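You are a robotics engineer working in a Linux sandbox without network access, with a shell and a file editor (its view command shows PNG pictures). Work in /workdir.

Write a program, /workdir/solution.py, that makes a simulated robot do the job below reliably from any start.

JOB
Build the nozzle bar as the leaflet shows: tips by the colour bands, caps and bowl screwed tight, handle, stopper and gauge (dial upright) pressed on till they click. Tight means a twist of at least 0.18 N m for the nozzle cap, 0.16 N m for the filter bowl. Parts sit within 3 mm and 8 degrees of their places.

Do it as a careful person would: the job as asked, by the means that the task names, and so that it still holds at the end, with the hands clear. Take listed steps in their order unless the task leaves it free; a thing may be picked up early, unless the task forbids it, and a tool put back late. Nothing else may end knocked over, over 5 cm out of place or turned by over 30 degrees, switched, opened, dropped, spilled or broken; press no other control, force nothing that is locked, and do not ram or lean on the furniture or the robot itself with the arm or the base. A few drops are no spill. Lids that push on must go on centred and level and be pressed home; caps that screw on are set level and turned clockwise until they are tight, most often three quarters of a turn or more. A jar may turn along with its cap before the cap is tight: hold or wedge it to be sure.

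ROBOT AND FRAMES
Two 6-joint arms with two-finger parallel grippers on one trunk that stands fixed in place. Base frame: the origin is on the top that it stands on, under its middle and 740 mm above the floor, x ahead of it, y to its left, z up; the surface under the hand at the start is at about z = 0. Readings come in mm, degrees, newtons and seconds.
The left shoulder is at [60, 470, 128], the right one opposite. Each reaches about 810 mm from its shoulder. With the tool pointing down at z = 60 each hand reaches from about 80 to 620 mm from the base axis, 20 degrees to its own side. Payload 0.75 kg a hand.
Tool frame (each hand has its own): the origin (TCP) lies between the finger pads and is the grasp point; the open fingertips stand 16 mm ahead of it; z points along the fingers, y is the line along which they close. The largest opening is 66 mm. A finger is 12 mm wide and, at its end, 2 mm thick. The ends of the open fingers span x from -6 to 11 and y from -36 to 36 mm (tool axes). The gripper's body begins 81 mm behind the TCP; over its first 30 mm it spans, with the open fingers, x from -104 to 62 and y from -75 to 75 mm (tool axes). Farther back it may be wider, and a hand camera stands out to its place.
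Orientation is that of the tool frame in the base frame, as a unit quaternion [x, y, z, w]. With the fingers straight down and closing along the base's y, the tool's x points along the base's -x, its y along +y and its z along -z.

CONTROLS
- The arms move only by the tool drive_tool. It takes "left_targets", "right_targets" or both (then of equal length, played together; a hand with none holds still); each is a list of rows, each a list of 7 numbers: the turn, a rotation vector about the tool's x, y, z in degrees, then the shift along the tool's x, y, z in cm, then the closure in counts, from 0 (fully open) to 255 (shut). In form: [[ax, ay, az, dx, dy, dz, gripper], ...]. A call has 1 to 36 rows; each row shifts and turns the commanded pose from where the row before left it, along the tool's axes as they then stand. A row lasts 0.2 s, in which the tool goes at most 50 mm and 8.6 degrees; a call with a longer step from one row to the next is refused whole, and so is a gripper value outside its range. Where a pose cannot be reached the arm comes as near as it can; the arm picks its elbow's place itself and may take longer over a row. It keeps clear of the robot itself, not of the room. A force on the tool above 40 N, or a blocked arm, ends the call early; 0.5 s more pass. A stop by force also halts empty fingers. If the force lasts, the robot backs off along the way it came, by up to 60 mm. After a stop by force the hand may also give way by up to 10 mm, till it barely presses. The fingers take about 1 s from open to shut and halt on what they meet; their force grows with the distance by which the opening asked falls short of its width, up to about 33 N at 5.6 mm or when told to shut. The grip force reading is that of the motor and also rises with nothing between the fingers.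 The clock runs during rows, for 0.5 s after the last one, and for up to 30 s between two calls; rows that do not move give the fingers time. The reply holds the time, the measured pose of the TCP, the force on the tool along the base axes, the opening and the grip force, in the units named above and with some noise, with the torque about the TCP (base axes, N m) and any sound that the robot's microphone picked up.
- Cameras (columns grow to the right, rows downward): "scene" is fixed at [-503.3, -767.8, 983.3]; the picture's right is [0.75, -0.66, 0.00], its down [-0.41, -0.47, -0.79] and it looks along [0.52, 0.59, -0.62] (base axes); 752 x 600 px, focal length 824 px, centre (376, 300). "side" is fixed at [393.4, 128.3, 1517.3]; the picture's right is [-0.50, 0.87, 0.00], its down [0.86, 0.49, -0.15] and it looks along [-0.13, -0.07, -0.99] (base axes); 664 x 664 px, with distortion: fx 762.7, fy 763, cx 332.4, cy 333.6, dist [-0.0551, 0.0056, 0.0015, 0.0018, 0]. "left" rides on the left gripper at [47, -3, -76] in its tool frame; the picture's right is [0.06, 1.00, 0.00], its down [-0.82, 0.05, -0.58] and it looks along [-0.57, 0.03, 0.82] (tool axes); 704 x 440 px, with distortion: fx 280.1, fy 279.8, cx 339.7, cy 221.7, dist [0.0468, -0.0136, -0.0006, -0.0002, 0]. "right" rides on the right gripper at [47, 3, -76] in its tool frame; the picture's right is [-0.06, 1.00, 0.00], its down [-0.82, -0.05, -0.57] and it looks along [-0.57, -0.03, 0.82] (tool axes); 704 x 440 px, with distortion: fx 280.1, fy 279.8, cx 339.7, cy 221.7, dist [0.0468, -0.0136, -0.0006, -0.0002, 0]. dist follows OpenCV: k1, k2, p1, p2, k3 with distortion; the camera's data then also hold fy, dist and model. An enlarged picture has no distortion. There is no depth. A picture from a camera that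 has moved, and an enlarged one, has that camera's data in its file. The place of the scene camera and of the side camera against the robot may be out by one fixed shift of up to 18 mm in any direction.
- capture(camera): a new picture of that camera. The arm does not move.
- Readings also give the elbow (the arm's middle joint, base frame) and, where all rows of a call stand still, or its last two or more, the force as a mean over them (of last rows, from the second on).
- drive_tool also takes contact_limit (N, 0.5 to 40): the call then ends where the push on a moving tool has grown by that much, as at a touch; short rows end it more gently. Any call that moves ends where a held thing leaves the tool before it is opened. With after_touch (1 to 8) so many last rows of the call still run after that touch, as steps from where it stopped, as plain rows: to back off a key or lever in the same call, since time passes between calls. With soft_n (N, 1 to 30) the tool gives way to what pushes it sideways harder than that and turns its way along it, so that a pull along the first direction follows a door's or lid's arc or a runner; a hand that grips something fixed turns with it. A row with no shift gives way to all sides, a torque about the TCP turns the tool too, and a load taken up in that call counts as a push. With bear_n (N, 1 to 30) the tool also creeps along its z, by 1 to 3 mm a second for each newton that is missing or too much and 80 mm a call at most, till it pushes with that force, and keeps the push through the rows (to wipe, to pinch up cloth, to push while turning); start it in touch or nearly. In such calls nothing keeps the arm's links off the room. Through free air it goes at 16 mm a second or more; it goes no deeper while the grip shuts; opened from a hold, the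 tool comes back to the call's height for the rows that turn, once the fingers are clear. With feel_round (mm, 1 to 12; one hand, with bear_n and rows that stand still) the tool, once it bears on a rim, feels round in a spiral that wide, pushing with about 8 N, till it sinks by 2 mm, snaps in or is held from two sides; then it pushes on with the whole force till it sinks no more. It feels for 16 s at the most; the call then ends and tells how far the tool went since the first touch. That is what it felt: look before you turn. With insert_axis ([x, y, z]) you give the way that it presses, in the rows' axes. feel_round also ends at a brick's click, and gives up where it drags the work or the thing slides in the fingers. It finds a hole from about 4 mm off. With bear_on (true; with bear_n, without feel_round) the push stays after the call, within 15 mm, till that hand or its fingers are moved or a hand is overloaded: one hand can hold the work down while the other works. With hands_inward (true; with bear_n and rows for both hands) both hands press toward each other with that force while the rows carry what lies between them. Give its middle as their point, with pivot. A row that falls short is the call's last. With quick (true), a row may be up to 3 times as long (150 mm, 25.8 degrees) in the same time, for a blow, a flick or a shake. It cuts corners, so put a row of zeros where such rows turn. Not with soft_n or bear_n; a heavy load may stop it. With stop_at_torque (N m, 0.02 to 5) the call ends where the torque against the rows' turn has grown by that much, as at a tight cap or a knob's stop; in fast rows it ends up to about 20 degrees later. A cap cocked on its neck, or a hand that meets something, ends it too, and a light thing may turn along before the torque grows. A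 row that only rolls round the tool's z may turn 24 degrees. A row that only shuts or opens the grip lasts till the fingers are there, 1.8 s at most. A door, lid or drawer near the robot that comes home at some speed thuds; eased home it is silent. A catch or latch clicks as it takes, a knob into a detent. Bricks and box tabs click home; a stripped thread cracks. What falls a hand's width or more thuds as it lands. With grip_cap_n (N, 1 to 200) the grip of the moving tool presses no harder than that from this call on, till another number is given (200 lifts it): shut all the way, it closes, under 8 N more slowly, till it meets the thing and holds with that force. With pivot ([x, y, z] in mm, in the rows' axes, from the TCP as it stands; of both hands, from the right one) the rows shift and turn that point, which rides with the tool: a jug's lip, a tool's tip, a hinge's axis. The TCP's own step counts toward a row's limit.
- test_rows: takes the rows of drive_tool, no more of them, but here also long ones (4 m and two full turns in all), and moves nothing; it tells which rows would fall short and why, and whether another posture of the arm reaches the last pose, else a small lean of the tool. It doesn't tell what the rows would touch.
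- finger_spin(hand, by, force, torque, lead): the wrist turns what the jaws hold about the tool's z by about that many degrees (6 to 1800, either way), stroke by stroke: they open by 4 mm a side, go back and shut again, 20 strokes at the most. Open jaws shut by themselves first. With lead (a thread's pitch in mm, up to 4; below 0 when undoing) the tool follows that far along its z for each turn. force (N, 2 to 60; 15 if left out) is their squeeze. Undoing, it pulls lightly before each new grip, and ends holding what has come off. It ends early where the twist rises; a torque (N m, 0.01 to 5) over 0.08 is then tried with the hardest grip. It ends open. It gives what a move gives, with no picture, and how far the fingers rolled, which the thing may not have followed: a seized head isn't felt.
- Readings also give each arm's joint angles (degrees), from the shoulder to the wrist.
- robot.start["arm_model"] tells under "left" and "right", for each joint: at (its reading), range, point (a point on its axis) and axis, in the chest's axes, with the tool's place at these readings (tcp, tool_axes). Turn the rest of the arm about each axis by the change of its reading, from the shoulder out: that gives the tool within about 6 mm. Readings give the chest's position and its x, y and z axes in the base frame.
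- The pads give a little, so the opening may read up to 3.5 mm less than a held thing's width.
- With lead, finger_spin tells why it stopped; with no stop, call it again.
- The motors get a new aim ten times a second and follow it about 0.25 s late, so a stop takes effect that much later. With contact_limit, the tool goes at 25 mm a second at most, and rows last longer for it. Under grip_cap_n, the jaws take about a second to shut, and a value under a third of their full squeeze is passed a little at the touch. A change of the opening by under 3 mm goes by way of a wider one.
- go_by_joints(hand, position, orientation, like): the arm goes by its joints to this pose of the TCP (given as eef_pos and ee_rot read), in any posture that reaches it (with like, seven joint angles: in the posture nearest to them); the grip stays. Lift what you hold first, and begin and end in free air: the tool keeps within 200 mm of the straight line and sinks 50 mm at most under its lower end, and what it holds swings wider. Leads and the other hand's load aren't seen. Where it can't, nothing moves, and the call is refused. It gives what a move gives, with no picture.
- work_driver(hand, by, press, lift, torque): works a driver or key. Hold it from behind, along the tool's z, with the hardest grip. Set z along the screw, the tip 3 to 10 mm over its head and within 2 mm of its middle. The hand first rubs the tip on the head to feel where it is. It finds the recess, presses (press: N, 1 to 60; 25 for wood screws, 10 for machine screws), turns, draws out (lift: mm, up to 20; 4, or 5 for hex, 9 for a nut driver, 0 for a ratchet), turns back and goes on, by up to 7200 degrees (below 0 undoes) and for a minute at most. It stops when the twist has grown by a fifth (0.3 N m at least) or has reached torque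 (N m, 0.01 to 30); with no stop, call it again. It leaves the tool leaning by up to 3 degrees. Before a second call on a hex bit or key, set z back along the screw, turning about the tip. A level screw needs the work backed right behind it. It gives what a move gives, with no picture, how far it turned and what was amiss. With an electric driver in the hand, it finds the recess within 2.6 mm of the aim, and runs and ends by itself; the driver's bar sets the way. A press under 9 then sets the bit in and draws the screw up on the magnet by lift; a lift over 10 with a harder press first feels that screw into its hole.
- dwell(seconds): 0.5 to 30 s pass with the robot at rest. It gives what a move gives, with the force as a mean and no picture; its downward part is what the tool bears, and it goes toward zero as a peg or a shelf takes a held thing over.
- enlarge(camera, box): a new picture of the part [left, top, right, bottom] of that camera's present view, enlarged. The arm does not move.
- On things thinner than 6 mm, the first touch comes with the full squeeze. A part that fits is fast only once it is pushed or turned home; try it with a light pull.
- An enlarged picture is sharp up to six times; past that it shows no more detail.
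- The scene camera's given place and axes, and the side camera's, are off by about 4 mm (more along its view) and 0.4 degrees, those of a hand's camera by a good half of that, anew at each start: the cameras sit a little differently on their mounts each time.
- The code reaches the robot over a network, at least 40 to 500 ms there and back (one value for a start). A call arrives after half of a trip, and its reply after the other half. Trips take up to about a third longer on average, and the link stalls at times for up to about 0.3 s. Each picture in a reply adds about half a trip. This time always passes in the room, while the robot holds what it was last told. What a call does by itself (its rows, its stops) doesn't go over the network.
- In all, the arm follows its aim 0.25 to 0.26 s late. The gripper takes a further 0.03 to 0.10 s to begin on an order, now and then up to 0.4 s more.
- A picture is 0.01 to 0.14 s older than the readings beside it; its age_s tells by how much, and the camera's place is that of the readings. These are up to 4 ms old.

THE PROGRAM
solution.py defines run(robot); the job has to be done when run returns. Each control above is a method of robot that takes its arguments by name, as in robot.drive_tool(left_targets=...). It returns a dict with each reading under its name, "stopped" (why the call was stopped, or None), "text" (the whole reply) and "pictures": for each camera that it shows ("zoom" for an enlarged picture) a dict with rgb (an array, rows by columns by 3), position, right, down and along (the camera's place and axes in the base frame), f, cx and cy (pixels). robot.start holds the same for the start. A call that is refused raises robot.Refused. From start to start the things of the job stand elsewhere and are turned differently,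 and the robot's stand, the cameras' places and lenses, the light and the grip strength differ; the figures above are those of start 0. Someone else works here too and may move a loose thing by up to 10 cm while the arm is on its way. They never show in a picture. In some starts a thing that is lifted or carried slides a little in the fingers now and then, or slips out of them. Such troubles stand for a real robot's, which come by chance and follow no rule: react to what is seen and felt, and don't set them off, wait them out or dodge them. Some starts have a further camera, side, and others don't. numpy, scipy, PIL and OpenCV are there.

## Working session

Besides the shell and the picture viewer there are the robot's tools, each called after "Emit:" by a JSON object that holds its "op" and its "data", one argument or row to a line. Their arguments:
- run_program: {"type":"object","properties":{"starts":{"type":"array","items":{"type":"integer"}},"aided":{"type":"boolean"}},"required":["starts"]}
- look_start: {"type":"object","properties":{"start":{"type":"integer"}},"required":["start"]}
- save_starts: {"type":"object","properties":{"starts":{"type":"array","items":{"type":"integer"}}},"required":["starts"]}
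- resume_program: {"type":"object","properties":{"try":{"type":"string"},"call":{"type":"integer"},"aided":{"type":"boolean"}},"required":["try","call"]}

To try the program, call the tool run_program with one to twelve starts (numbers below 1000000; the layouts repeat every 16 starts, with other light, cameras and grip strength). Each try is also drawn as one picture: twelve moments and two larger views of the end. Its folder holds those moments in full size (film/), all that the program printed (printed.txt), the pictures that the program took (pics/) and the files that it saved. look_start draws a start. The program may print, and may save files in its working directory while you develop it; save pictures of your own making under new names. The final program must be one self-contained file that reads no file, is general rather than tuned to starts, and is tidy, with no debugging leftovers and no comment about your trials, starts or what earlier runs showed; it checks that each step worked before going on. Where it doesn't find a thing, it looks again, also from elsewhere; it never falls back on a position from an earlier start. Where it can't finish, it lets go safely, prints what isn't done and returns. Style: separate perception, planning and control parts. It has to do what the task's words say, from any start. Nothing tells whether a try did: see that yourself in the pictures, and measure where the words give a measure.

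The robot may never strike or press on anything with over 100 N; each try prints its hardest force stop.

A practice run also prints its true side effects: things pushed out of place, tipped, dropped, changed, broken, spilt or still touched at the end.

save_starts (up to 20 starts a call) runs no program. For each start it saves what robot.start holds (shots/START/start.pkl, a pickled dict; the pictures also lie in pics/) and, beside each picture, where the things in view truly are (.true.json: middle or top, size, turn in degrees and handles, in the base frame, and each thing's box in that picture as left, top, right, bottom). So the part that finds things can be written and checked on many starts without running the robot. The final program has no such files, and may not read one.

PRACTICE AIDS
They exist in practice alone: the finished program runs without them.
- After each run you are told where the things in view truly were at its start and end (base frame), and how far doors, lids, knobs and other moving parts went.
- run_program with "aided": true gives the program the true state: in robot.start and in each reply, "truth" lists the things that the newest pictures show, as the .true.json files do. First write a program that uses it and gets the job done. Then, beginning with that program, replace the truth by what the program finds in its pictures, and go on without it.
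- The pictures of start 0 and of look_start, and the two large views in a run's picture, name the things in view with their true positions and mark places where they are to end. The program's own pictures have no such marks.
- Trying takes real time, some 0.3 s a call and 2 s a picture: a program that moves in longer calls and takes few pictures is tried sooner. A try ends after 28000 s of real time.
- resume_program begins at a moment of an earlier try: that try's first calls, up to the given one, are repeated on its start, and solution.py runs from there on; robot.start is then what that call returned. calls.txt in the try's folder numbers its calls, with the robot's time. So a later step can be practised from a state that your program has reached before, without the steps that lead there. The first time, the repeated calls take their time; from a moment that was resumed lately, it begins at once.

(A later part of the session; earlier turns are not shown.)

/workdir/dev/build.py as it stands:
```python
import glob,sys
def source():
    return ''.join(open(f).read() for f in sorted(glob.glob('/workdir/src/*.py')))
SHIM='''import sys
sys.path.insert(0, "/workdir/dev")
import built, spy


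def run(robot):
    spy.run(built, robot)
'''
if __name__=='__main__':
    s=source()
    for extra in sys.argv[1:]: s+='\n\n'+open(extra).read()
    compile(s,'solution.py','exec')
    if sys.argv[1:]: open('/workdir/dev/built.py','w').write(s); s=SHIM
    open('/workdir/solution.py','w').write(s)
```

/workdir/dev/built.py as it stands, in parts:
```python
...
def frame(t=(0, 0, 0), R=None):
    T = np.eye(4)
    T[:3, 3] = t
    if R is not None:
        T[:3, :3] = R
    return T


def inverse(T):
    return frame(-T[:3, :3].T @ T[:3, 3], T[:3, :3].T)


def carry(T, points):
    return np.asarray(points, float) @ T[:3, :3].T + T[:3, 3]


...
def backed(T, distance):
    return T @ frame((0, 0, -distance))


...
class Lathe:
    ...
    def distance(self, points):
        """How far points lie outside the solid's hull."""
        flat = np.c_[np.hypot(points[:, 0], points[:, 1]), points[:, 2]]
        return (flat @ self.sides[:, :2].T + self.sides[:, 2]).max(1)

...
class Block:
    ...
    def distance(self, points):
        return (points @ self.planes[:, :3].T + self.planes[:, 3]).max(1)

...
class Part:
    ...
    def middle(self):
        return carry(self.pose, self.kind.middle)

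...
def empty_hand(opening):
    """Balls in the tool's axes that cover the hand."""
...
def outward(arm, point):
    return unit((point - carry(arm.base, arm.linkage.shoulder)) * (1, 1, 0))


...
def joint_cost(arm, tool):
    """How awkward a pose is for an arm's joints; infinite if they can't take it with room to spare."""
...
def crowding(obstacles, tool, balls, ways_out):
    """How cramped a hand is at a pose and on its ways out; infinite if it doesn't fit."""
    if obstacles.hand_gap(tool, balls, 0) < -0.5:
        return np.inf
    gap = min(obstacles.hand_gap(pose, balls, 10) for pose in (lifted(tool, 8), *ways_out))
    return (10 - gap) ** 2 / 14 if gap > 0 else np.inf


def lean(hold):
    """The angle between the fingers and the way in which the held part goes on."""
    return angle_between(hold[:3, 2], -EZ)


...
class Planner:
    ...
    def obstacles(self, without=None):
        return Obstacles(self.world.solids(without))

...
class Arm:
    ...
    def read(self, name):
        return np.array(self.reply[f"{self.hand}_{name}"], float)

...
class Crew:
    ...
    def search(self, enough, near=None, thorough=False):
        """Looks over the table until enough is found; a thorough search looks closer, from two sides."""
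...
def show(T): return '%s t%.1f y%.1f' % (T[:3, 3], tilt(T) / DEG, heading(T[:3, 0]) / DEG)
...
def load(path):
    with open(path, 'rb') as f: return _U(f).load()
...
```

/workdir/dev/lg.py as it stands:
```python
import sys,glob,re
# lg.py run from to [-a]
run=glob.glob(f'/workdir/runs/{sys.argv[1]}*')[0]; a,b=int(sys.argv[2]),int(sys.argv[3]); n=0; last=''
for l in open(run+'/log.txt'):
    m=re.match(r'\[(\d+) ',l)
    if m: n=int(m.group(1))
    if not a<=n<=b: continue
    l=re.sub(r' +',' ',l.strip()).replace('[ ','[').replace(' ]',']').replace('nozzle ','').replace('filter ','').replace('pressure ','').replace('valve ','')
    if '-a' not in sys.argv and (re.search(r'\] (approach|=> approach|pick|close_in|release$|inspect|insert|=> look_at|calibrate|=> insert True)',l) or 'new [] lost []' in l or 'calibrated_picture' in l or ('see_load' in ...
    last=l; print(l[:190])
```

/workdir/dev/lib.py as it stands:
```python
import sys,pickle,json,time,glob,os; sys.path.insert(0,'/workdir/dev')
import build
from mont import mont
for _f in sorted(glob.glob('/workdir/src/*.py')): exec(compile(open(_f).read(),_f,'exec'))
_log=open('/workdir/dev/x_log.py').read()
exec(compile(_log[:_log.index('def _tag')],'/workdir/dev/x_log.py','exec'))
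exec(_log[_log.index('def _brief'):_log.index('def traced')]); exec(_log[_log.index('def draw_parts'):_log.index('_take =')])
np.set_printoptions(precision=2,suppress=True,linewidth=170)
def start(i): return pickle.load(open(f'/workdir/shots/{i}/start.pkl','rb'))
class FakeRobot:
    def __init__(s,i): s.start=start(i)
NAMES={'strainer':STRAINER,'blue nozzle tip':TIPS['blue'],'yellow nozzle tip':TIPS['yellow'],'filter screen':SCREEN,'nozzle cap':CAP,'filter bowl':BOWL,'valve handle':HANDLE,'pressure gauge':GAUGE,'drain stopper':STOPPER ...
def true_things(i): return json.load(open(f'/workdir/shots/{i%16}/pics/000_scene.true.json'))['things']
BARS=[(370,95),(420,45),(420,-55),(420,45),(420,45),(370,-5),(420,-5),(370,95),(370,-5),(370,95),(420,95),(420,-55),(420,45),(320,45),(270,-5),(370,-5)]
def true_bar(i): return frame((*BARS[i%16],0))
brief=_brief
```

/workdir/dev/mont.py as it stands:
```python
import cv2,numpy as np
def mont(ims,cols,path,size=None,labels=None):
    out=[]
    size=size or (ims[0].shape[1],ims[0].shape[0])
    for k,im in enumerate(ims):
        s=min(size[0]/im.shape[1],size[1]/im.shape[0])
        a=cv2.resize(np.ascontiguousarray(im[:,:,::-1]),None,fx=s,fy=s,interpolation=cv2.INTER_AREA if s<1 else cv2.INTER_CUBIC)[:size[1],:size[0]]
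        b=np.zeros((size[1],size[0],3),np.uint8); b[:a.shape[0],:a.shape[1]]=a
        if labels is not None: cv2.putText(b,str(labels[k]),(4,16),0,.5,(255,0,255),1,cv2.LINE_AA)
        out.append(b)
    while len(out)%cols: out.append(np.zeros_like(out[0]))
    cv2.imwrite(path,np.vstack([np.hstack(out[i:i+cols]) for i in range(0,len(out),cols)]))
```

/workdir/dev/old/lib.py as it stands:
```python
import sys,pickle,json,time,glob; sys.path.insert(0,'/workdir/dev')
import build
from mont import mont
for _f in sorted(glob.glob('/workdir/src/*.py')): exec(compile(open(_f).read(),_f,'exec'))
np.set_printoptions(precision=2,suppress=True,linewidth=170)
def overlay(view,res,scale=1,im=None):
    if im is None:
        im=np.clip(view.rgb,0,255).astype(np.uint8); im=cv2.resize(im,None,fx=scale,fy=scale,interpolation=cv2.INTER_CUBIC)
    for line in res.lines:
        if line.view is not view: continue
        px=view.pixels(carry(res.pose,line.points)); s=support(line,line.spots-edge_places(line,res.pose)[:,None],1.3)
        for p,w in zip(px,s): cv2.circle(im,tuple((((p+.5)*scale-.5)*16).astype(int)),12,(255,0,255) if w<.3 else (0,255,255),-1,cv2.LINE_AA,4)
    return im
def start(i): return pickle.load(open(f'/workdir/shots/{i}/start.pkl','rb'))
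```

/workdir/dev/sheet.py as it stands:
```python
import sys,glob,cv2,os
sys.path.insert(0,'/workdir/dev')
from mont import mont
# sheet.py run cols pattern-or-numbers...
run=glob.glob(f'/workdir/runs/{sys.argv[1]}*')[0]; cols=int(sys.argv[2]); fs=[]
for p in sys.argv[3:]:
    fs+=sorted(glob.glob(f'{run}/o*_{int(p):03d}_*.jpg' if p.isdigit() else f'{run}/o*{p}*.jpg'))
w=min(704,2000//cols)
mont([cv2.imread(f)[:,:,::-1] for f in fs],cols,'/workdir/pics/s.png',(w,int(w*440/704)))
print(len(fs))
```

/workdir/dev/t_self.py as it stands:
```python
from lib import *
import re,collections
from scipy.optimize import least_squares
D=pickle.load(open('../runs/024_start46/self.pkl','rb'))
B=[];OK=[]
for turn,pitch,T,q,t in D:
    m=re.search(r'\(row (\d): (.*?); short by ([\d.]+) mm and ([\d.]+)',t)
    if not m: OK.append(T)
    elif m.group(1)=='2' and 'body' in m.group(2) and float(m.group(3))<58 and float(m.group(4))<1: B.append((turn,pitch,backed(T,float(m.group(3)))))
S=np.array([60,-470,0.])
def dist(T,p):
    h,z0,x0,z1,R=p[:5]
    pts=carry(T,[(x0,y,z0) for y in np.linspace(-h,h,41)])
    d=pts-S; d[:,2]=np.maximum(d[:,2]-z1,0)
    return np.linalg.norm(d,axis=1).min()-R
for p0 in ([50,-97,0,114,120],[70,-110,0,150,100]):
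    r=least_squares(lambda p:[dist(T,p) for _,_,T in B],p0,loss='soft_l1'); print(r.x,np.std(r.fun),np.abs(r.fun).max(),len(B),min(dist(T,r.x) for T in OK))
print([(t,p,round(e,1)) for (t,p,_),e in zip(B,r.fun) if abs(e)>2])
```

```bash
cd /workdir/dev; cat >> t_self.py <<'EOF'
print()
def one(T,p):
    h,z0,x0,zlo,zhi,R=p
    pts=carry(T,[(x0,y,z0) for y in np.linspace(-h,h,21)])
    d=pts-S; d[:,2]=d[:,2]-np.clip(d[:,2],min(zlo,zhi),max(zlo,zhi))
    return np.linalg.norm(d,axis=1).min()-R
rng=np.random.default_rng(0); res=[]
for k in range(40):
    p0=[rng.uniform(10,80),rng.uniform(-150,0),rng.uniform(-20,40),rng.uniform(-20,100),rng.uniform(50,200),rng.uniform(60,140)]
    r=least_squares(lambda p:[one(T,p) for _,_,T in B]+[min(one(T,p),0) for T in OK],p0,loss='soft_l1',max_nfev=60); res.append((r.cost,r.x,r.fun))
res.sort(key=lambda a:a[0])
for c,x,f in res[:5]: print(round(c,1),x,np.abs(f).max())
print([(int(t),p,float(round(e,1))) for (t,p,_),e in zip(B,res[0][2]) if abs(e)>1.5])
for t,p,T in B:
    loc=carry(inverse(T),[S,S+(0,0,128)]); print(t,p,(T[:3,3]-S).round(),loc[0].round(),loc[1].round())
EOF
python3 t_self.py | tail -64
```

```text
[ 11.77  28.12   3.81 142.88 119.48] 3.6777963436294048 11.054078696026153 55 -11.931451916897885
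[(np.int64(-165), 0, np.float64(2.7)), (np.int64(-150), -18, np.float64(-3.5)), (np.int64(-135), -45, np.float64(-5.1)), (np.int64(-135), -38, np.float64(-3.8)), (np.int64(-135), -31, np.float64(-2.9)), (np.int64(-105), -45, np.float64(2.1)), (np.int64(-60), 45, np.float64(9.8)), (np.int64(-45), 31, np.float64(7.9)), (np.int64(-45), 38, np.float64(5.6)), (np.int64(-45), 45, np.float64(6.1)), (np.int64(-30), 18, np.float64(5.8)), (np.int64(-30), 24, np.float64(3.6)), (np.int64(-30), 31, np.float64(3.0)), (np.int64(-30), 38, np.float64(2.5)), (np.int64(-30), 45, np.float64(2.1)), (np.int64(-15), 6, np.float64(2.5)), (np.int64(-15), 38, np.float64(-2.7)), (np.int64(-15), 45, np.float64(-3.8)), (np.int64(0), 0, np.float64(2.6)), (np.int64(30), 0, np.float64(-2.7)), (np.int64(30), 6, np.float64(-2.1)), (np.int64(30), 13, np.float64(-4.7)), (np.int64(45), 24, np.float64(-2.9)), (np.int64(45), 31, np.float64(-4.6)), (np.int64(45), 38, np.float64(-5.4)), (np.int64(45), 45, np.float64(-5.9)), (np.int64(75), 0, np.float64(-7.8)), (np.int64(120), -45, np.float64(11.1))]

98.2 [  6.76  31.29   3.11  81.57  68.13 125.38] 8.649363010746029
98.2 [  6.76  31.29   3.11  68.13 116.42 125.38] 8.649366631593736
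98.2 [  6.76  31.29   3.11  68.13 137.19 125.38] 8.649360642246847
98.2 [ -6.76  31.29   3.11  68.13 150.28 125.38] 8.64934322910149
98.2 [  6.76  31.29   3.11 114.8   68.13 125.38] 8.649358696550323
[(-165, -6, 6.1), (-165, 6, -6.9), (-150, -18, 3.2), (-150, -13, 2.4), (-150, 0, -4.2), (-60, 45, 7.3), (-45, 31, 5.1), (-45, 38, 4.1), (-45, 45, 5.0), (-30, 18, 2.5), (-30, 24, 2.2), (-30, 31, 2.5), (-30, 38, 2.5), (-30, 45, 2.2), (-15, 13, 2.3), (-15, 18, 2.4), (-15, 24, 2.0), (15, 0, 6.3), (30, 0, -5.7), (30, 13, 3.0), (45, 13, -1.9), (45, 45, -1.8), (75, 0, -8.6), (120, -45, 8.0)]
-165 -6 [75. 98. 49.] [-113.  -32.   61.] [-127.  -32.  -66.]
-165 0 [74. 96. 76.] [-117.  -32.   76.] [-117.  -32.  -52.]
-165 6 [71. 89. 97.] [-119.  -32.   85.] [-106.  -32.  -42.]
-150 -18 [ 75. 101.  45.] [-90. -62.  77.] [-130.  -62.  -45.]
-150 -13 [ 75. 102.  55.] [-95. -62.  78.] [-124.  -62.  -46.]
-150 -6 [ 75. 100.  71.] [-101.  -62.   82.] [-114.  -62.  -45.]
-150 0 [75. 96. 89.] [-104.  -62.   89.] [-104.  -62.  -39.]
-135 -45 [ 73. 114.  47.] [-39. -87. 107.] [-130.  -87.   16.]
-135 -38 [ 73. 113.  51.] [-49. -87. 103.] [-128.  -87.    2.]
-135 -31 [ 73. 111.  54.] [-58. -87.  98.] [-124.  -87.  -12.]
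-135 -24 [ 73. 109.  60.] [-66. -87.  95.] [-118.  -87.  -22.]
-135 -18 [ 74. 109.  70.] [-72. -87.  97.] [-111.  -87.  -25.]
-135 -13 [ 74. 108.  83.] [-76. -87. 103.] [-105.  -87.  -22.]
-120 -45 [ 65. 121.  57.] [ -21. -107.  101.] [-112. -107.   11.]
-120 -38 [ 66. 120.  63.] [ -29. -107.  102.] [-108. -107.    1.]
-120 -31 [ 66. 119.  70.] [ -36. -107.  104.] [-102. -107.   -6.]
-120 -24 [ 67. 118.  82.] [ -42. -107.  109.] [ -95. -107.   -8.]
-105 -45 [ 49. 131.  74.] [  -0. -119.  104.] [ -91. -119.   14.]
-105 -38 [ 51. 129.  82.] [  -5. -119.  108.] [ -84. -119.    7.]
-60 45 [123.  92.  73.] [  26. -107.  129.] [ 117. -107.   39.]
-45 31 [108. 102.  78.] [ 63. -87. 129.] [129. -87.  19.]
-45 38 [107. 102.  66.] [ 54. -87. 126.] [133. -87.  25.]
-45 45 [110. 103.  60.] [ 44. -87. 130.] [135. -87.  39.]
-30 18 [ 94. 106.  82.] [ 95. -62. 118.] [135. -62.  -4.]
-30 24 [ 94. 106.  68.] [ 89. -62. 114.] [141. -62.  -3.]
-30 31 [ 96. 107.  61.] [ 80. -62. 119.] [146. -62.   9.]
-30 38 [ 98. 108.  56.] [ 69. -62. 125.] [148. -62.  24.]
-30 45 [ 99. 108.  51.] [ 58. -62. 130.] [149. -62.  40.]
-15 6 [ 81. 103.  78.] [118. -32.  91.] [132. -32. -36.]
-15 13 [ 82. 104.  58.] [112. -32.  85.] [141. -32. -40.]
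-15 18 [ 83. 105.  53.] [107. -32.  90.] [147. -32. -31.]
-15 24 [ 86. 106.  52.] [100. -32. 101.] [152. -32. -16.]
-15 31 [ 86. 107.  47.] [ 90. -32. 109.] [156. -32.  -0.]
-15 38 [ 88. 108.  45.] [ 79. -32. 118.] [158. -32.  18.]
-15 45 [ 89. 109.  42.] [ 67. -32. 126.] [157. -32.  36.]
0 0 [ 77. 100.  70.] [126.   0.  70.] [126.   0. -58.]
15 -6 [74. 96. 68.] [124.  32.  55.] [111.  32. -72.]
15 0 [ 76. 100.  48.] [122.  32.  48.] [122.  32. -80.]
30 0 [ 75. 100.  97.] [109.  62.  97.] [109.  62. -31.]
30 6 [ 76. 104.  62.] [106.  62.  73.] [119.  62. -54.]
30 13 [ 76. 104.  45.] [100.  62.  69.] [129.  62. -55.]
45 13 [ 73. 113.  82.] [ 81.  87. 103.] [110.  87. -22.]
45 18 [ 73. 114.  68.] [77. 87. 97.] [116.  87. -25.]
45 24 [ 73. 114.  59.] [71. 87. 96.] [123.  87. -21.]
45 31 [ 73. 115.  52.] [63. 87. 98.] [129.  87. -12.]
45 38 [ 73. 116.  48.] [ 54.  87. 103.] [133.  87.   2.]
45 45 [ 72. 118.  45.] [ 44.  87. 108.] [135.  87.  17.]
60 24 [ 64. 123.  84.] [ 47. 107. 113.] [100. 107.  -4.]
60 31 [ 64. 125.  71.] [ 41. 107. 108.] [107. 107.  -2.]
60 38 [ 64. 125.  62.] [ 34. 107. 105.] [113. 107.   4.]
60 45 [ 63. 127.  56.] [ 26. 107. 105.] [117. 107.  15.]
75 0 [ 73. 100.  98.] [ 34. 119.  98.] [ 34. 119. -30.]
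75 38 [ 49. 132.  79.] [ 10. 119. 109.] [ 89. 119.   8.]
75 45 [ 47. 134.  70.] [  5. 119. 104.] [ 96. 119.  14.]
120 -45 [120.  92.  76.] [-21. 107. 129.] [-112.  107.   39.]
```

```bash
cd /workdir/dev; cat > /tmp/t.py <<'EOF'
from lib import *
job=load('../runs/023_start46/ck0145.pkl'); w=job.world; pl=job.crew.planner; arm=job.crew.arms[1]
part=[p for p in w.loose if p.kind is STRAINER and p.middle[1]<-300][0]; ob=pl.obstacles(part)
print(show(w.base),show(arm.base))
P=carry(part.pose,28*EZ); out=outward(arm,P)
for turn in (-15,0,15,30):
  for pitch in (6,13,18,24,31,38):
    closing = rot(EZ * turn * DEG) @ np.cross(EZ, out); along = rot(closing * pitch * DEG) @ -EZ
    R = np.c_[np.cross(closing, along), closing, along]; T = frame(P - R @ STRAINER.pad, R)
    balls=empty_hand(35.); pts=carry(T,balls[:,:3])
    gaps=[(solid.distance(carry(Ti,pts))-balls[:,3]).min() for solid,Ti in ob.scene]
    k=int(np.argmin(gaps)); print(turn,pitch,'jc %.1f'%joint_cost(arm,T),'crowd %.1f'%crowding(ob,T,balls,(backed(T,22),backed(T,50))),k,'%.1f'%gaps[k])
EOF
PYTHONPATH=. python3 /tmp/t.py
```

```text
Traceback (most recent call last):
  File "/tmp/t.py", line 1, in <module>
    from lib import *
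  File "/workdir/dev/lib.py", line 3, in <module>
    from mont import mont
  File "/workdir/dev/mont.py", line 1, in <module>
    import cv2,numpy as np
ModuleNotFoundError: No module named 'cv2'
```

View /workdir/runs/023_start46/film.png

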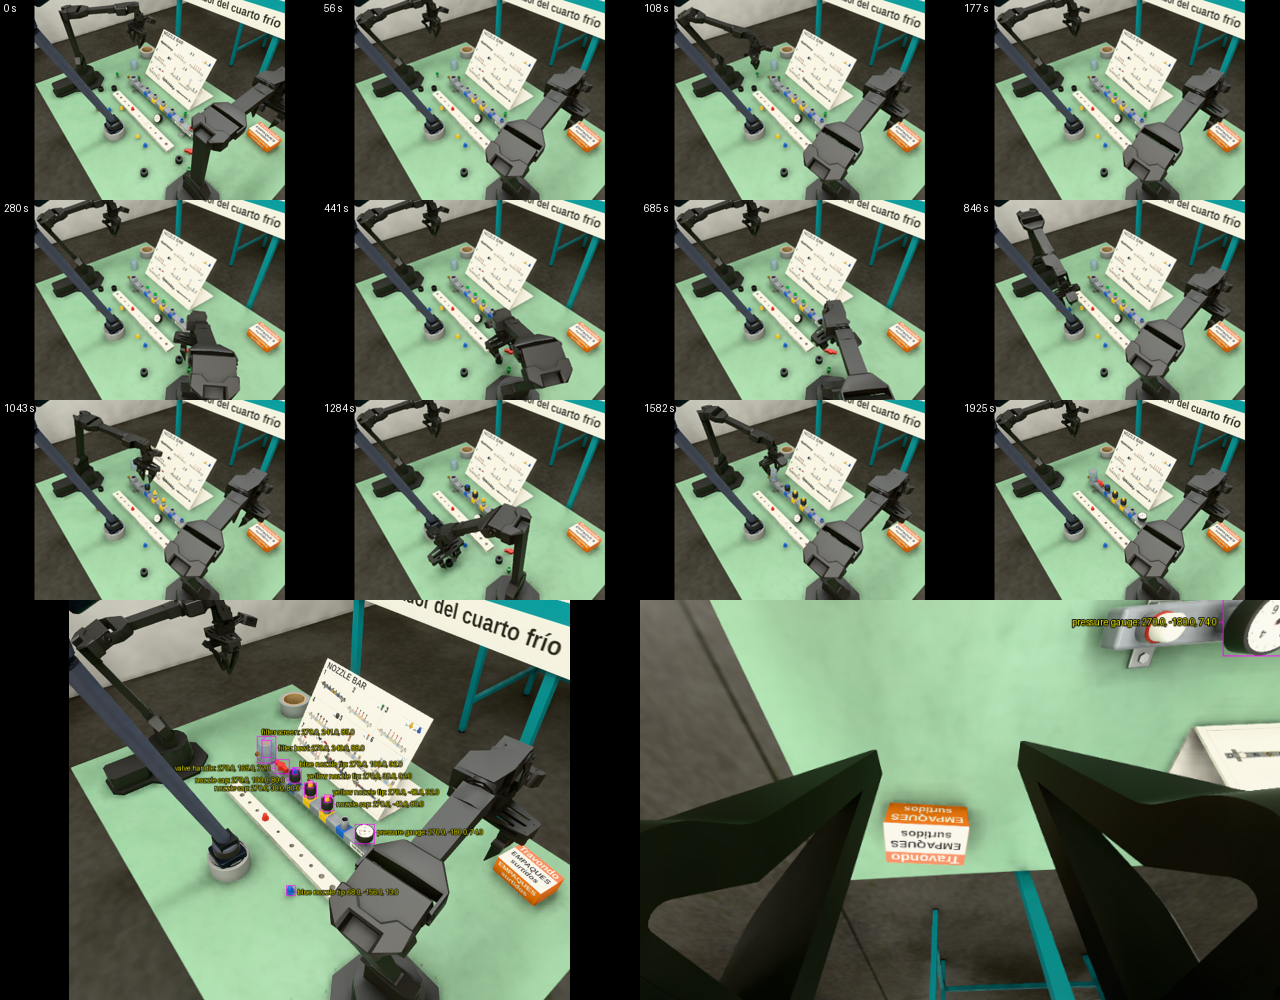

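```bash
cd /workdir/dev; cp /tmp/t.py tmp.py; python3 tmp.py
```

```text
[ -5.13 -12.35   0.67] t0.0 y-0.4 [ -9.58 -15.19   0.89] t0.0 y-0.3
-15 6 jc inf crowd inf 6 -3.2
-15 13 jc 0.1 crowd 0.0 5 7.6
-15 18 jc 0.1 crowd 0.0 5 7.5
-15 24 jc 0.1 crowd 0.0 5 7.4
-15 31 jc 0.1 crowd 0.0 5 7.5
-15 38 jc 0.1 crowd 6.1 22 -0.1
0 6 jc inf crowd inf 6 -5.5
0 13 jc 0.0 crowd 0.2 6 8.2
0 18 jc 0.0 crowd 0.0 5 12.2
0 24 jc 0.0 crowd 0.0 5 12.1
0 31 jc 0.0 crowd 0.0 5 12.1
0 38 jc 0.0 crowd 4.9 22 4.2
15 6 jc inf crowd inf 6 -3.5
15 13 jc 0.0 crowd 0.0 5 8.0
15 18 jc 0.0 crowd 0.0 5 7.9
15 24 jc 0.0 crowd 0.0 5 7.8
15 31 jc 0.0 crowd 0.0 5 7.8
15 38 jc 0.1 crowd 0.0 5 7.9
30 6 jc inf crowd 4.3 6 2.2
30 13 jc inf crowd 0.0 5 4.2
30 18 jc 0.1 crowd 0.0 5 4.7
30 24 jc 0.1 crowd 0.0 5 5.4
30 31 jc 0.1 crowd 0.0 5 6.1
30 38 jc 0.1 crowd 0.0 5 6.0
```

```bash
cd /workdir && python3 dev/lg.py 023_start43 750 805 -a | cut -c1-200; echo ......; python3 dev/lg.py 023_start38 145 262 | cut -c1-170
```

```text
[751 1389] settle miss [0.9 -0.4 0.6] F [1.8 -1. -0.5]
[754 1393] fit 372_see_load score 0.28 n 233 chg [-0. 0. -0. 0.3 -0.1 0.2]
[754 1393] fit 373_see_load score 0.28 n 234 chg [-0. 0.1 0. 0.6 -0.1 0.1]
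[754 1393] fit 374_sight_socket score 0.43 n 154 chg [-2.5 -2.9 -0.8 -0.2 0.1 -0.3]
[754 1393] => insert True
[754 1393] press left
[754 1393] => press True
[754 1393] release
[756 1397] => release handle@[399.6 118.6 64.3] t0.4 y1.3
[756 1397] inspect left handle handle@[399.6 118.6 64.3] t0.4 y1.3
[757 1397] fit 375_inspect score 0.48 n 224 chg [-1.9 -1.6 -0.4 -0.2 0.2 -0.2]
[757 1397] fit 376_inspect score 0.38 n 220 chg [0.3 0.5 -1.9 0.2 -0.7 0.2]
[757 1397] fit 377_inspect score 0.39 n 219 chg [0.1 0.5 -0.7 0.6 -0.5 0.1]
[757 1397] ==== ADVANCE stopper try 1
[757 1397] pick stopper@[280.2 -103.1 6.] t0.0 y1.3 stopper
[757 1397] approach stopper@[280.2 -103.1 6.] t0.0 y1.3 function
[757 1397] choose_grasp G(right lean0 w19 o34 c0.0)
[757 1397] move left [290. 440. 260.] t180.0 y180.0
[758 1403] move right [281.3 -101.4 89.] t180.0 y-121.8 None
[761 1408] fit 378_calibrated_picture score 0.36 n 289 chg [1. 0.7 0.3 -0. -0.2 0.]
[761 1408] calibrate right base [-10.3 -5.1 0.8] t0.0 y0.1 off [1.1 -0.1 -0.2 0.8 -1.1 0.5]
[761 1408] stock 379 1.8s 5 new [] lost []
[762 1408] examine 380 stopper@[280.2 -103.1 6.] t0.0 y1.3 moved [0. 0. 0.]
[762 1408] choose_grasp G(right lean0 w19 o34 c0.0)
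[762 1408] => approach (stopper@[280.2 -103.1 6.] t0.0 y1.3, G(right lean0 w19 o34 c0.0))
[762 1408] close_in stopper@[280.2 -103.1 6.] t0.0 y1.3 G(right lean0 w19 o34 c0.0)
[765 1413] fit 381_pinpoint score 0.00 n 281 chg [-1.1 0.1 -0.3 -0. 0.1 0.1]
[765 1413] settle miss [0.4 0.6 -3.5] F [-0.1 -0.5 0.3]
[766 1416] settle miss [0.2 -0.1 -1.1] F [-0.3 0. 1.5]
[767 1417] grip F [-0.8 1. 1.1] z 39.2 open 0.0
stopper: the fingers haven't got the stopper as they should
[768 1418] recover stopper
[770 1422] look_at [280.2 -103.1 0.] 170
[770 1422] move right [269. -122.6 170.] t180.0 y-120.0 None
[773 1425] fit 382_calibrated_picture score 0.44 n 365 chg [0.4 0.6 0. 0.1 -0. -0.1]
[773 1425] calibrate right base [-10.3 -5.2 0.8] t0.0 y0.1 off [1.1 -0.1 -0.2 0.8 -1.1 0.5]
[773 1425] stock 383 0.5s 5 new [] lost []
[773 1425] ==== ADVANCE stopper try 2
[773 1425] pick stopper@[280.2 -103.1 6.] t0.0 y1.3 stopper
[773 1425] approach stopper@[280.2 -103.1 6.] t0.0 y1.3 function
[773 1425] choose_grasp G(right lean0 w19 o34 c0.2)
[773 1425] move right [279.8 -101.2 89.] t180.0 y-76.7 None
[776 1431] fit 384_calibrated_picture score 0.29 n 125 chg [-0.2 1.3 0.4 0.1 -0.1 0.3]
[776 1431] stock 385 1.0s 5 new ['red tip@[293.8 18.2 11.8] t0.1 y0.0'] lost ['red tip@[276.5 16.5 12.] t0.0 y0.0']
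[777 1431] examine 386 stopper@[280.2 -103.1 6.] t0.0 y1.3 moved [0. 0. 0.]
[777 1431] choose_grasp G(right lean0 w19 o34 c0.0)
[777 1431] => approach (stopper@[280.2 -103.1 6.] t0.0 y1.3, G(right lean0 w19 o34 c0.0))
[777 1431] close_in stopper@[280.2 -103.1 6.] t0.0 y1.3 G(right lean0 w19 o34 c0.0)
[780 1436] fit 387_pinpoint score 0.00 n 206 chg [0.1 0.3 0.2 0. -0. 0.]
[781 1437] settle miss [-0.2 -0. 0.5] F [0. 0.1 -0.2]
[783 1441] settle miss [0.4 0.5 0.9] F [2.2 3.8 -1.4]
[784 1442] grip F [2.7 3.1 0.8] z 37.8 open 0.0
stopper: the fingers haven't got the stopper as they should
[785 1444] recover stopper
[787 1447] look_at [280.2 -103.1 0.] 170
[787 1447] move right [280.2 -125.6 170.] t180.0 y-90.0 None
[790 1450] fit 388_calibrated_picture score 0.38 n 250 chg [-0.1 1. 0.4 0.2 -0. 0.1]
[790 1450] calibrate right base [-10.3 -5.2 0.8] t0.0 y0.1 off [1.1 -0.1 -0.2 0.8 -1.1 0.5]
[790 1450] stock 389 0.7s 5 new [] lost []
[790 1450] ==== ADVANCE stopper try 3
[790 1450] pick stopper@[280.2 -103.1 6.] t0.0 y1.3 stopper
[790 1450] approach stopper@[280.2 -103.1 6.] t0.0 y1.3 function
[790 1450] choose_grasp G(right lean0 w19 o34 c0.3)
[790 1450] move right [278.5 -102.1 89.] t180.0 y-31.7 None
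[793 1457] fit 390_calibrated_picture score 0.36 n 12 chg [0.6 2.3 2.3 0.4 -0.2 0.1]
[793 1457] stock 391 1.1s 4 new [] lost ['red tip@[317.3 5.3 -0.8] t0.1 y0.0']
[794 1457] examine 392 stopper@[280.2 -103.1 6.] t0.0 y1.3 moved [0. 0. 0.]
[794 1457] choose_grasp G(right lean0 w19 o34 c0.0)
[794 1457] => approach (stopper@[280.2 -103.1 6.] t0.0 y1.3, G(right lean0 w19 o34 c0.0))
[794 1457] close_in stopper@[280.2 -103.1 6.] t0.0 y1.3 G(right lean0 w19 o34 c0.0)
[797 1462] fit 393_pinpoint score 0.00 n 359 chg [0.2 -0.2 -0.1 -0. -0. 0.]
[799 1465] settle miss [-0. -0.8 2.7] F [0.1 0. 1.4]
[800 1467] settle miss [-0.8 -0.1 -0.1] F [0.7 -0.3 0.4]
[801 1469] grip F [0.2 -0.1 1.] z 38.1 open 0.0
stopper: the fingers haven't got the stopper as they should
[802 1470] recover stopper
[804 1473] look_at [280.2 -103.1 0.] 170
[804 1473] move right [299.7 -114.4 170.] t180.0 y-30.0 None
......
[145 263] fit 115_see_load score 0.33 n 187 chg [-0. 0. -0. -0. 0. -0.]
[145 263] fit 117_sight_socket score 0.51 n 845 chg [-0.7 -1.6 0.2 -0. -0.1 0.1]
[146 264] settle miss [-0.3 -0.3 -1.8] F [0.7 2.6 -1.1]
[149 269] fit 118_see_load score 0.35 n 155 chg [-0.3 -0. 0.2 -0. 0.3 -0.]
[149 269] fit 120_sight_socket score 0.46 n 707 chg [1. 0.2 1. 0.3 -0.3 0.]
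[151 273] => release strainer@[423.8 -105.5 56.8] t0.8 y-1.0
[152 273] fit 121_inspect score 0.51 n 793 chg [0.3 -0.4 0.9 0.2 -0.2 0.1]
[152 273] fit 122_inspect score 0.46 n 152 chg [0.3 -0.1 0.4 0.1 0.2 -0.]
[152 273] fit 123_inspect score 0.46 n 152 chg [-0.5 -0.1 -2.1 -0.2 0.3 -0.]
[152 273] ==== ADVANCE blue tip 1 try 1
[152 273] choose_grasp G(left lean0 w13 o28 c0.0)
[153 278] move left [191.9 181.4 78.7] t179.9 y115.0 None
[157 283] examine 126 blue tip@[191.5 179.3 -1.4] t0.2 y-3.6 moved [0.1 -0.3 -0.2]
[157 283] choose_grasp G(left lean0 w13 o28 c0.0)
[160 288] fit 127_pinpoint score 0.41 n 228 chg [-0.1 -0.1 -0.6 0.1 0.1 -0.]
[161 289] settle miss [-0.4 -0.6 1.4] F [0.3 -0.8 1.1]
[162 291] settle miss [0.9 -0.1 -0.2] F [-0.7 -0.4 0.1]
[163 293] grip F [1.2 -0.7 3.] z 26.2 open 17.7
blue tip 1: the fingers haven't got the blue tip as they should
[164 294] recover blue tip 1
[166 297] look_at [191. 183.7 0.] 170
[166 297] move left [179.7 203.2 170.] t180.0 y120.0 None
[169 301] ==== ADVANCE blue tip 1 try 2
[169 301] choose_grasp G(left lean0 w13 o28 c0.2)
[169 301] move left [193.9 178.6 78.1] t179.9 y159.7 None
[173 306] examine 132 blue tip@[191.7 179.5 -1.4] t0.2 y0.6 moved [0.1 0.2 0.1]
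[173 306] choose_grasp G(left lean0 w13 o28 c0.0)
[176 311] fit 133_pinpoint score 0.41 n 229 chg [-0.2 0. -0.3 0.1 0.3 -0.1]
[177 312] settle miss [0.8 0.1 0.2] F [0.5 -0.3 0.3]
[178 314] settle miss [-0.4 -0.4 -0.6] F [0.6 -0.8 1.6]
[179 316] grip F [-1.6 -0.5 4.4] z 27.5 open 10.8
[179 316] => close_in blue tip@[191.5 179.5 -1.7] t0.2 y0.6
[181 318] fit 134_see_load score 0.30 n 166 chg [-0.4 -0. -0. 0. 0.8 -0.1]
[181 318] choose_placing P(True [417.3 105. 80.] t0.0 y20.3 c0.1)
[181 318] move left [419.2 105. 133.3] t179.5 y179.6 blue tip@[2.2 -0.2 29.3] t179.5 y159.3
[183 322] fit 136_see_load score 0.24 n 164 chg [-0.2 -0.1 -0.2 -0. 0.6 0.]
[183 322] fit 138_sight_socket score 0.47 n 772 chg [0.8 -0.3 0.8 -0.3 -0.4 -0.1]
[189 330] settle miss [0.3 -1. -0.5] F [-1.4 0.4 -1.3]
[190 330] fit 139_see_load score 0.26 n 164 chg [-0.1 0. 0. 0. 0.2 0.]
[190 330] fit 141_sight_socket score 0.46 n 794 chg [1.4 -0.1 1. -0.3 -0.5 0.]
[195 336] settle miss [-0. 0.5 -1.3] F [0.3 -2.6 -0.1]
[198 339] fit 142_see_load score 0.21 n 145 chg [0.2 0. -0.2 0.1 -0.2 -0.1]
[198 339] fit 144_sight_socket score 0.46 n 797 chg [1.2 -0.6 0.9 -0.3 -0.5 -0.]
[200 343] => release blue tip@[419.2 103.8 79.] t1.2 y20.1
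[201 343] fit 145_inspect score 0.47 n 722 chg [1.2 -0.2 0.9 -0.2 -0.5 -0.1]
[201 343] fit 146_inspect score 0.27 n 197 chg [0.3 -1. -0.7 0.2 0.4 0.5]
[201 343] fit 147_inspect score 0.26 n 185 chg [-0.2 0.5 -0.2 -0.4 1.4 -0.]
[201 343] ==== ADVANCE yellow tip 2 try 1
[201 343] choose_grasp G(left lean4 w13 o28 c0.5)
[205 348] examine 150 yellow tip@[293.5 106.2 11.6] t0.2 y0.3 moved [0.4 -0.3 -0.4]
[205 348] choose_grasp G(left lean4 w13 o28 c0.5)
[208 354] fit 151_pinpoint score 0.29 n 176 chg [-0.2 0. -0.7 -0.1 0.1 -0.]
[209 356] settle miss [0.6 -1. 1.3] F [-0.7 1.3 -0.2]
[210 358] settle miss [1. 0.3 0.3] F [-0.5 -0.6 1.3]
[211 359] grip F [-0.1 -1. 2.4] z 38.9 open 17.7
yellow tip 2: the fingers haven't got the yellow tip as they should
[212 360] recover yellow tip 2
[214 364] look_at [292.7 105.4 0.] 170
[214 364] move left [270.2 105.4 170.] t180.0 y180.0 None
[217 367] ==== ADVANCE yellow tip 2 try 2
[217 367] choose_grasp G(left lean4 w13 o28 c0.7)
[217 367] move left [292. 105.2 91.1] t176.0 y-147.0 None
[221 373] examine 156 yellow tip@[293.3 107.2 11.3] t0.4 y-1.3 moved [-0.3 1.1 -0.3]
[221 373] choose_grasp G(left lean4 w13 o28 c0.6)
[224 378] fit 157_pinpoint score 0.36 n 181 chg [-0.1 0.5 -0.4 0. 0.1 0.1]
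[225 380] settle miss [-1.1 -0.9 1.] F [-0.9 -0.9 1.4]
[227 383] settle miss [0.3 -1.1 1.2] F [1.4 -2.7 -1.9]
[228 384] grip F [1.3 -2.1 0.4] z 39.5 open 17.7
yellow tip 2: the fingers haven't got the yellow tip as they should
[229 385] recover yellow tip 2
[231 389] look_at [293.6 106.2 0.] 170
[231 389] move left [274.1 94.9 170.] t180.0 y-150.0 None
[234 392] ==== ADVANCE yellow tip 2 try 3
[234 392] choose_grasp G(left lean4 w13 o28 c0.8)
[234 392] move left [292.7 105.5 90.8] t176.0 y-101.9 None
[238 398] examine 162 yellow tip@[291.3 109. 10.7] t0.5 y2.3 moved [-2. 1.8 -0.7]
[238 398] choose_grasp G(left lean4 w13 o28 c0.5)
[241 406] fit 163_pinpoint score 0.29 n 173 chg [-0.8 -0.2 -0.6 -0.2 -0.1 -0.2]
[243 409] settle miss [-0.6 -1.2 0.] F [0.4 0. 1.1]
[244 411] settle miss [-0.1 -0.3 0.5] F [-0.6 -0.8 1.1]
[245 412] grip F [1.1 -1.3 2.7] z 38.5 open 17.7
yellow tip 2: the fingers haven't got the yellow tip as they should
[246 414] recover yellow tip 2
[248 417] look_at [293.3 107.3 0.] 170
[248 417] move left [293.3 84.8 170.] t180.0 y-90.0 None
[251 420] ==== ADVANCE yellow tip 2 try 4
[251 420] choose_grasp G(left lean2 w13 o28 c0.9)
[251 420] move left [293.9 105.2 90.] t178.0 y123.0 None
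[255 430] examine 168 yellow tip@[290.6 106. 10.4] t0.2 y-4.4 moved [-0.7 -3. -0.3]
[255 430] choose_grasp G(left lean4 w13 o28 c0.5)
[258 436] fit 169_pinpoint score 0.34 n 172 chg [1. -0.8 -0.1 0.2 0.2 0.1]
[258 436] settle miss [0.5 -1. -4.9] F [2.3 -2.6 0.5]
[259 438] settle miss [0.8 -0. -0.6] F [0.5 0. 1.6]
[260 440] grip F [-0.1 -0.5 6.3] z 40.4 open 10.8
[260 440] => close_in yellow tip@[291.5 105.2 10.3] t0.1 y-4.3
[262 442] fit 170_see_load score 0.23 n 157 chg [0.1 -0.4 0.1 0.2 0.1 0.]
[262 442] choose_placing P(True [419.1 35. 80.] t0.0 y32.7 c0.9)
[262 442] move left [420.2 34.7 134.] t175.6 y159.8 yellow tip@[3.4 -0.1 29.9] t175.6 y127.1
```

```bash
cd /workdir && grep -E "fit_level" runs/023_start43/log.txt | cut -c1-120 | head -12; python3 dev/sheet.py 023_start43 3 379 380 381 383 387 _010_ _011_ _012_ _013_; cat > dev/tmp.py <<'EOF'
import re,glob
for f in sorted(glob.glob('/workdir/runs/02[23]*/log.txt')):
    L=open(f).read().splitlines(); out=[]
    for i,l in enumerate(L):
        m=re.search(r'\] +close_in (\w+) tip@\[\s*(\S+)\s+(\S+)\s+(\S+?)\s*\] t([\d.]+).*lean(\d+)',l)
        if m and float(m.group(5))<10:
            z=float(m.group(4)); dz=0
            for k in L[i+1:i+7]:
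                p=re.search(r'pinpoint.*chg \[\s*\S+\s+\S+\s+(\S+)',k)
                if p: dz=float(p.group(1))
                g=re.search(r'grip F.* z ([\d.]+) open ([\d.]+)',k)
                if g: out.append('%.1f/%.1f:%s'%(z+dz,float(g.group(1))-z-dz,g.group(2))); break
    print(f[14:-8],out)
EOF
python3 dev/tmp.py
```

```text
[25 56]  fit 010_fit_level score 0.44 n 178 chg [-2.4  1.2 -0.9 -0.1  0.   1.4]
[25 56]  fit 011_fit_level score 0.64 n 314 chg [-1.3  2.7 -1.5 -0.1 -0.1  1.1]
[25 56]  fit 012_fit_level score 0.71 n 203 chg [-0.   2.4 -0.8  0.2 -0.   1.2]
[25 56]  fit 013_fit_level score 0.63 n 302 chg [-2.2  0.9 -1.   0.1  0.   1.5]
[25 56]  fit 014_fit_level score 0.44 n 178 chg [-1.2 -0.5 -0.7 -0.1  0.   0.1]
[25 56]  fit 015_fit_level score 0.64 n 314 chg [ 0.1  0.8 -1.4 -0.1 -0.1 -0.1]
[25 56]  fit 016_fit_level score 0.70 n 203 chg [ 1.   0.6 -0.9  0.2 -0.  -0. ]
[25 56]  fit 017_fit_level score 0.63 n 304 chg [-0.8 -0.8 -0.8  0.1  0.   0.1]
[25 56]  fit 018_fit_level score 0.80 n 99 chg [-17.8  10.    1.5  -0.2  -0.    3.4]
[25 56]  fit 019_fit_level score 0.66 n 175 chg [-12.9  12.2  -0.1  -0.   -0.    3.8]
[25 56]  fit 020_fit_level score 0.65 n 98 chg [-12.7  22.3  -1.5  -0.2   0.    3.7]
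[25 56]  fit 021_fit_level score 0.72 n 166 chg [-14.2  12.6  -0.1  -0.    0.    3.4]
9
022_start1 []
022_start20 []
023_start32 ['-0.7/28.7:11.2', '-0.3/28.0:10.9', '-0.5/27.8:10.9', '0.0/28.2:10.9']
023_start33 []
023_start37 ['-1.6/30.3:10.8', '-0.8/28.2:10.8', '-1.0/30.2:10.8', '-1.0/28.3:17.6', '-1.0/28.6:10.8']
023_start38 ['-2.0/28.2:17.7', '-1.7/29.2:10.8', '10.9/28.0:17.7', '10.9/28.6:17.7', '10.1/28.4:17.7', '10.3/30.1:10.8', '0.3/28.0:10.8', '-1.0/29.1:10.8']
023_start41 ['-2.2/28.0:17.8', '-2.0/30.0:11.0', '10.3/29.7:10.8', '-1.7/29.5:11.0', '-0.5/28.3:10.8']
023_start43 ['-1.1/31.5:10.8', '-0.2/27.9:10.8', '-1.2/29.0:10.8']
023_start45 ['-0.6/29.9:10.9', '0.8/26.5:10.9', '-1.4/29.8:10.9']
023_start46 ['-1.6/29.4:11.1', '-0.7/28.4:10.9', '-0.6/28.4:10.9']
```

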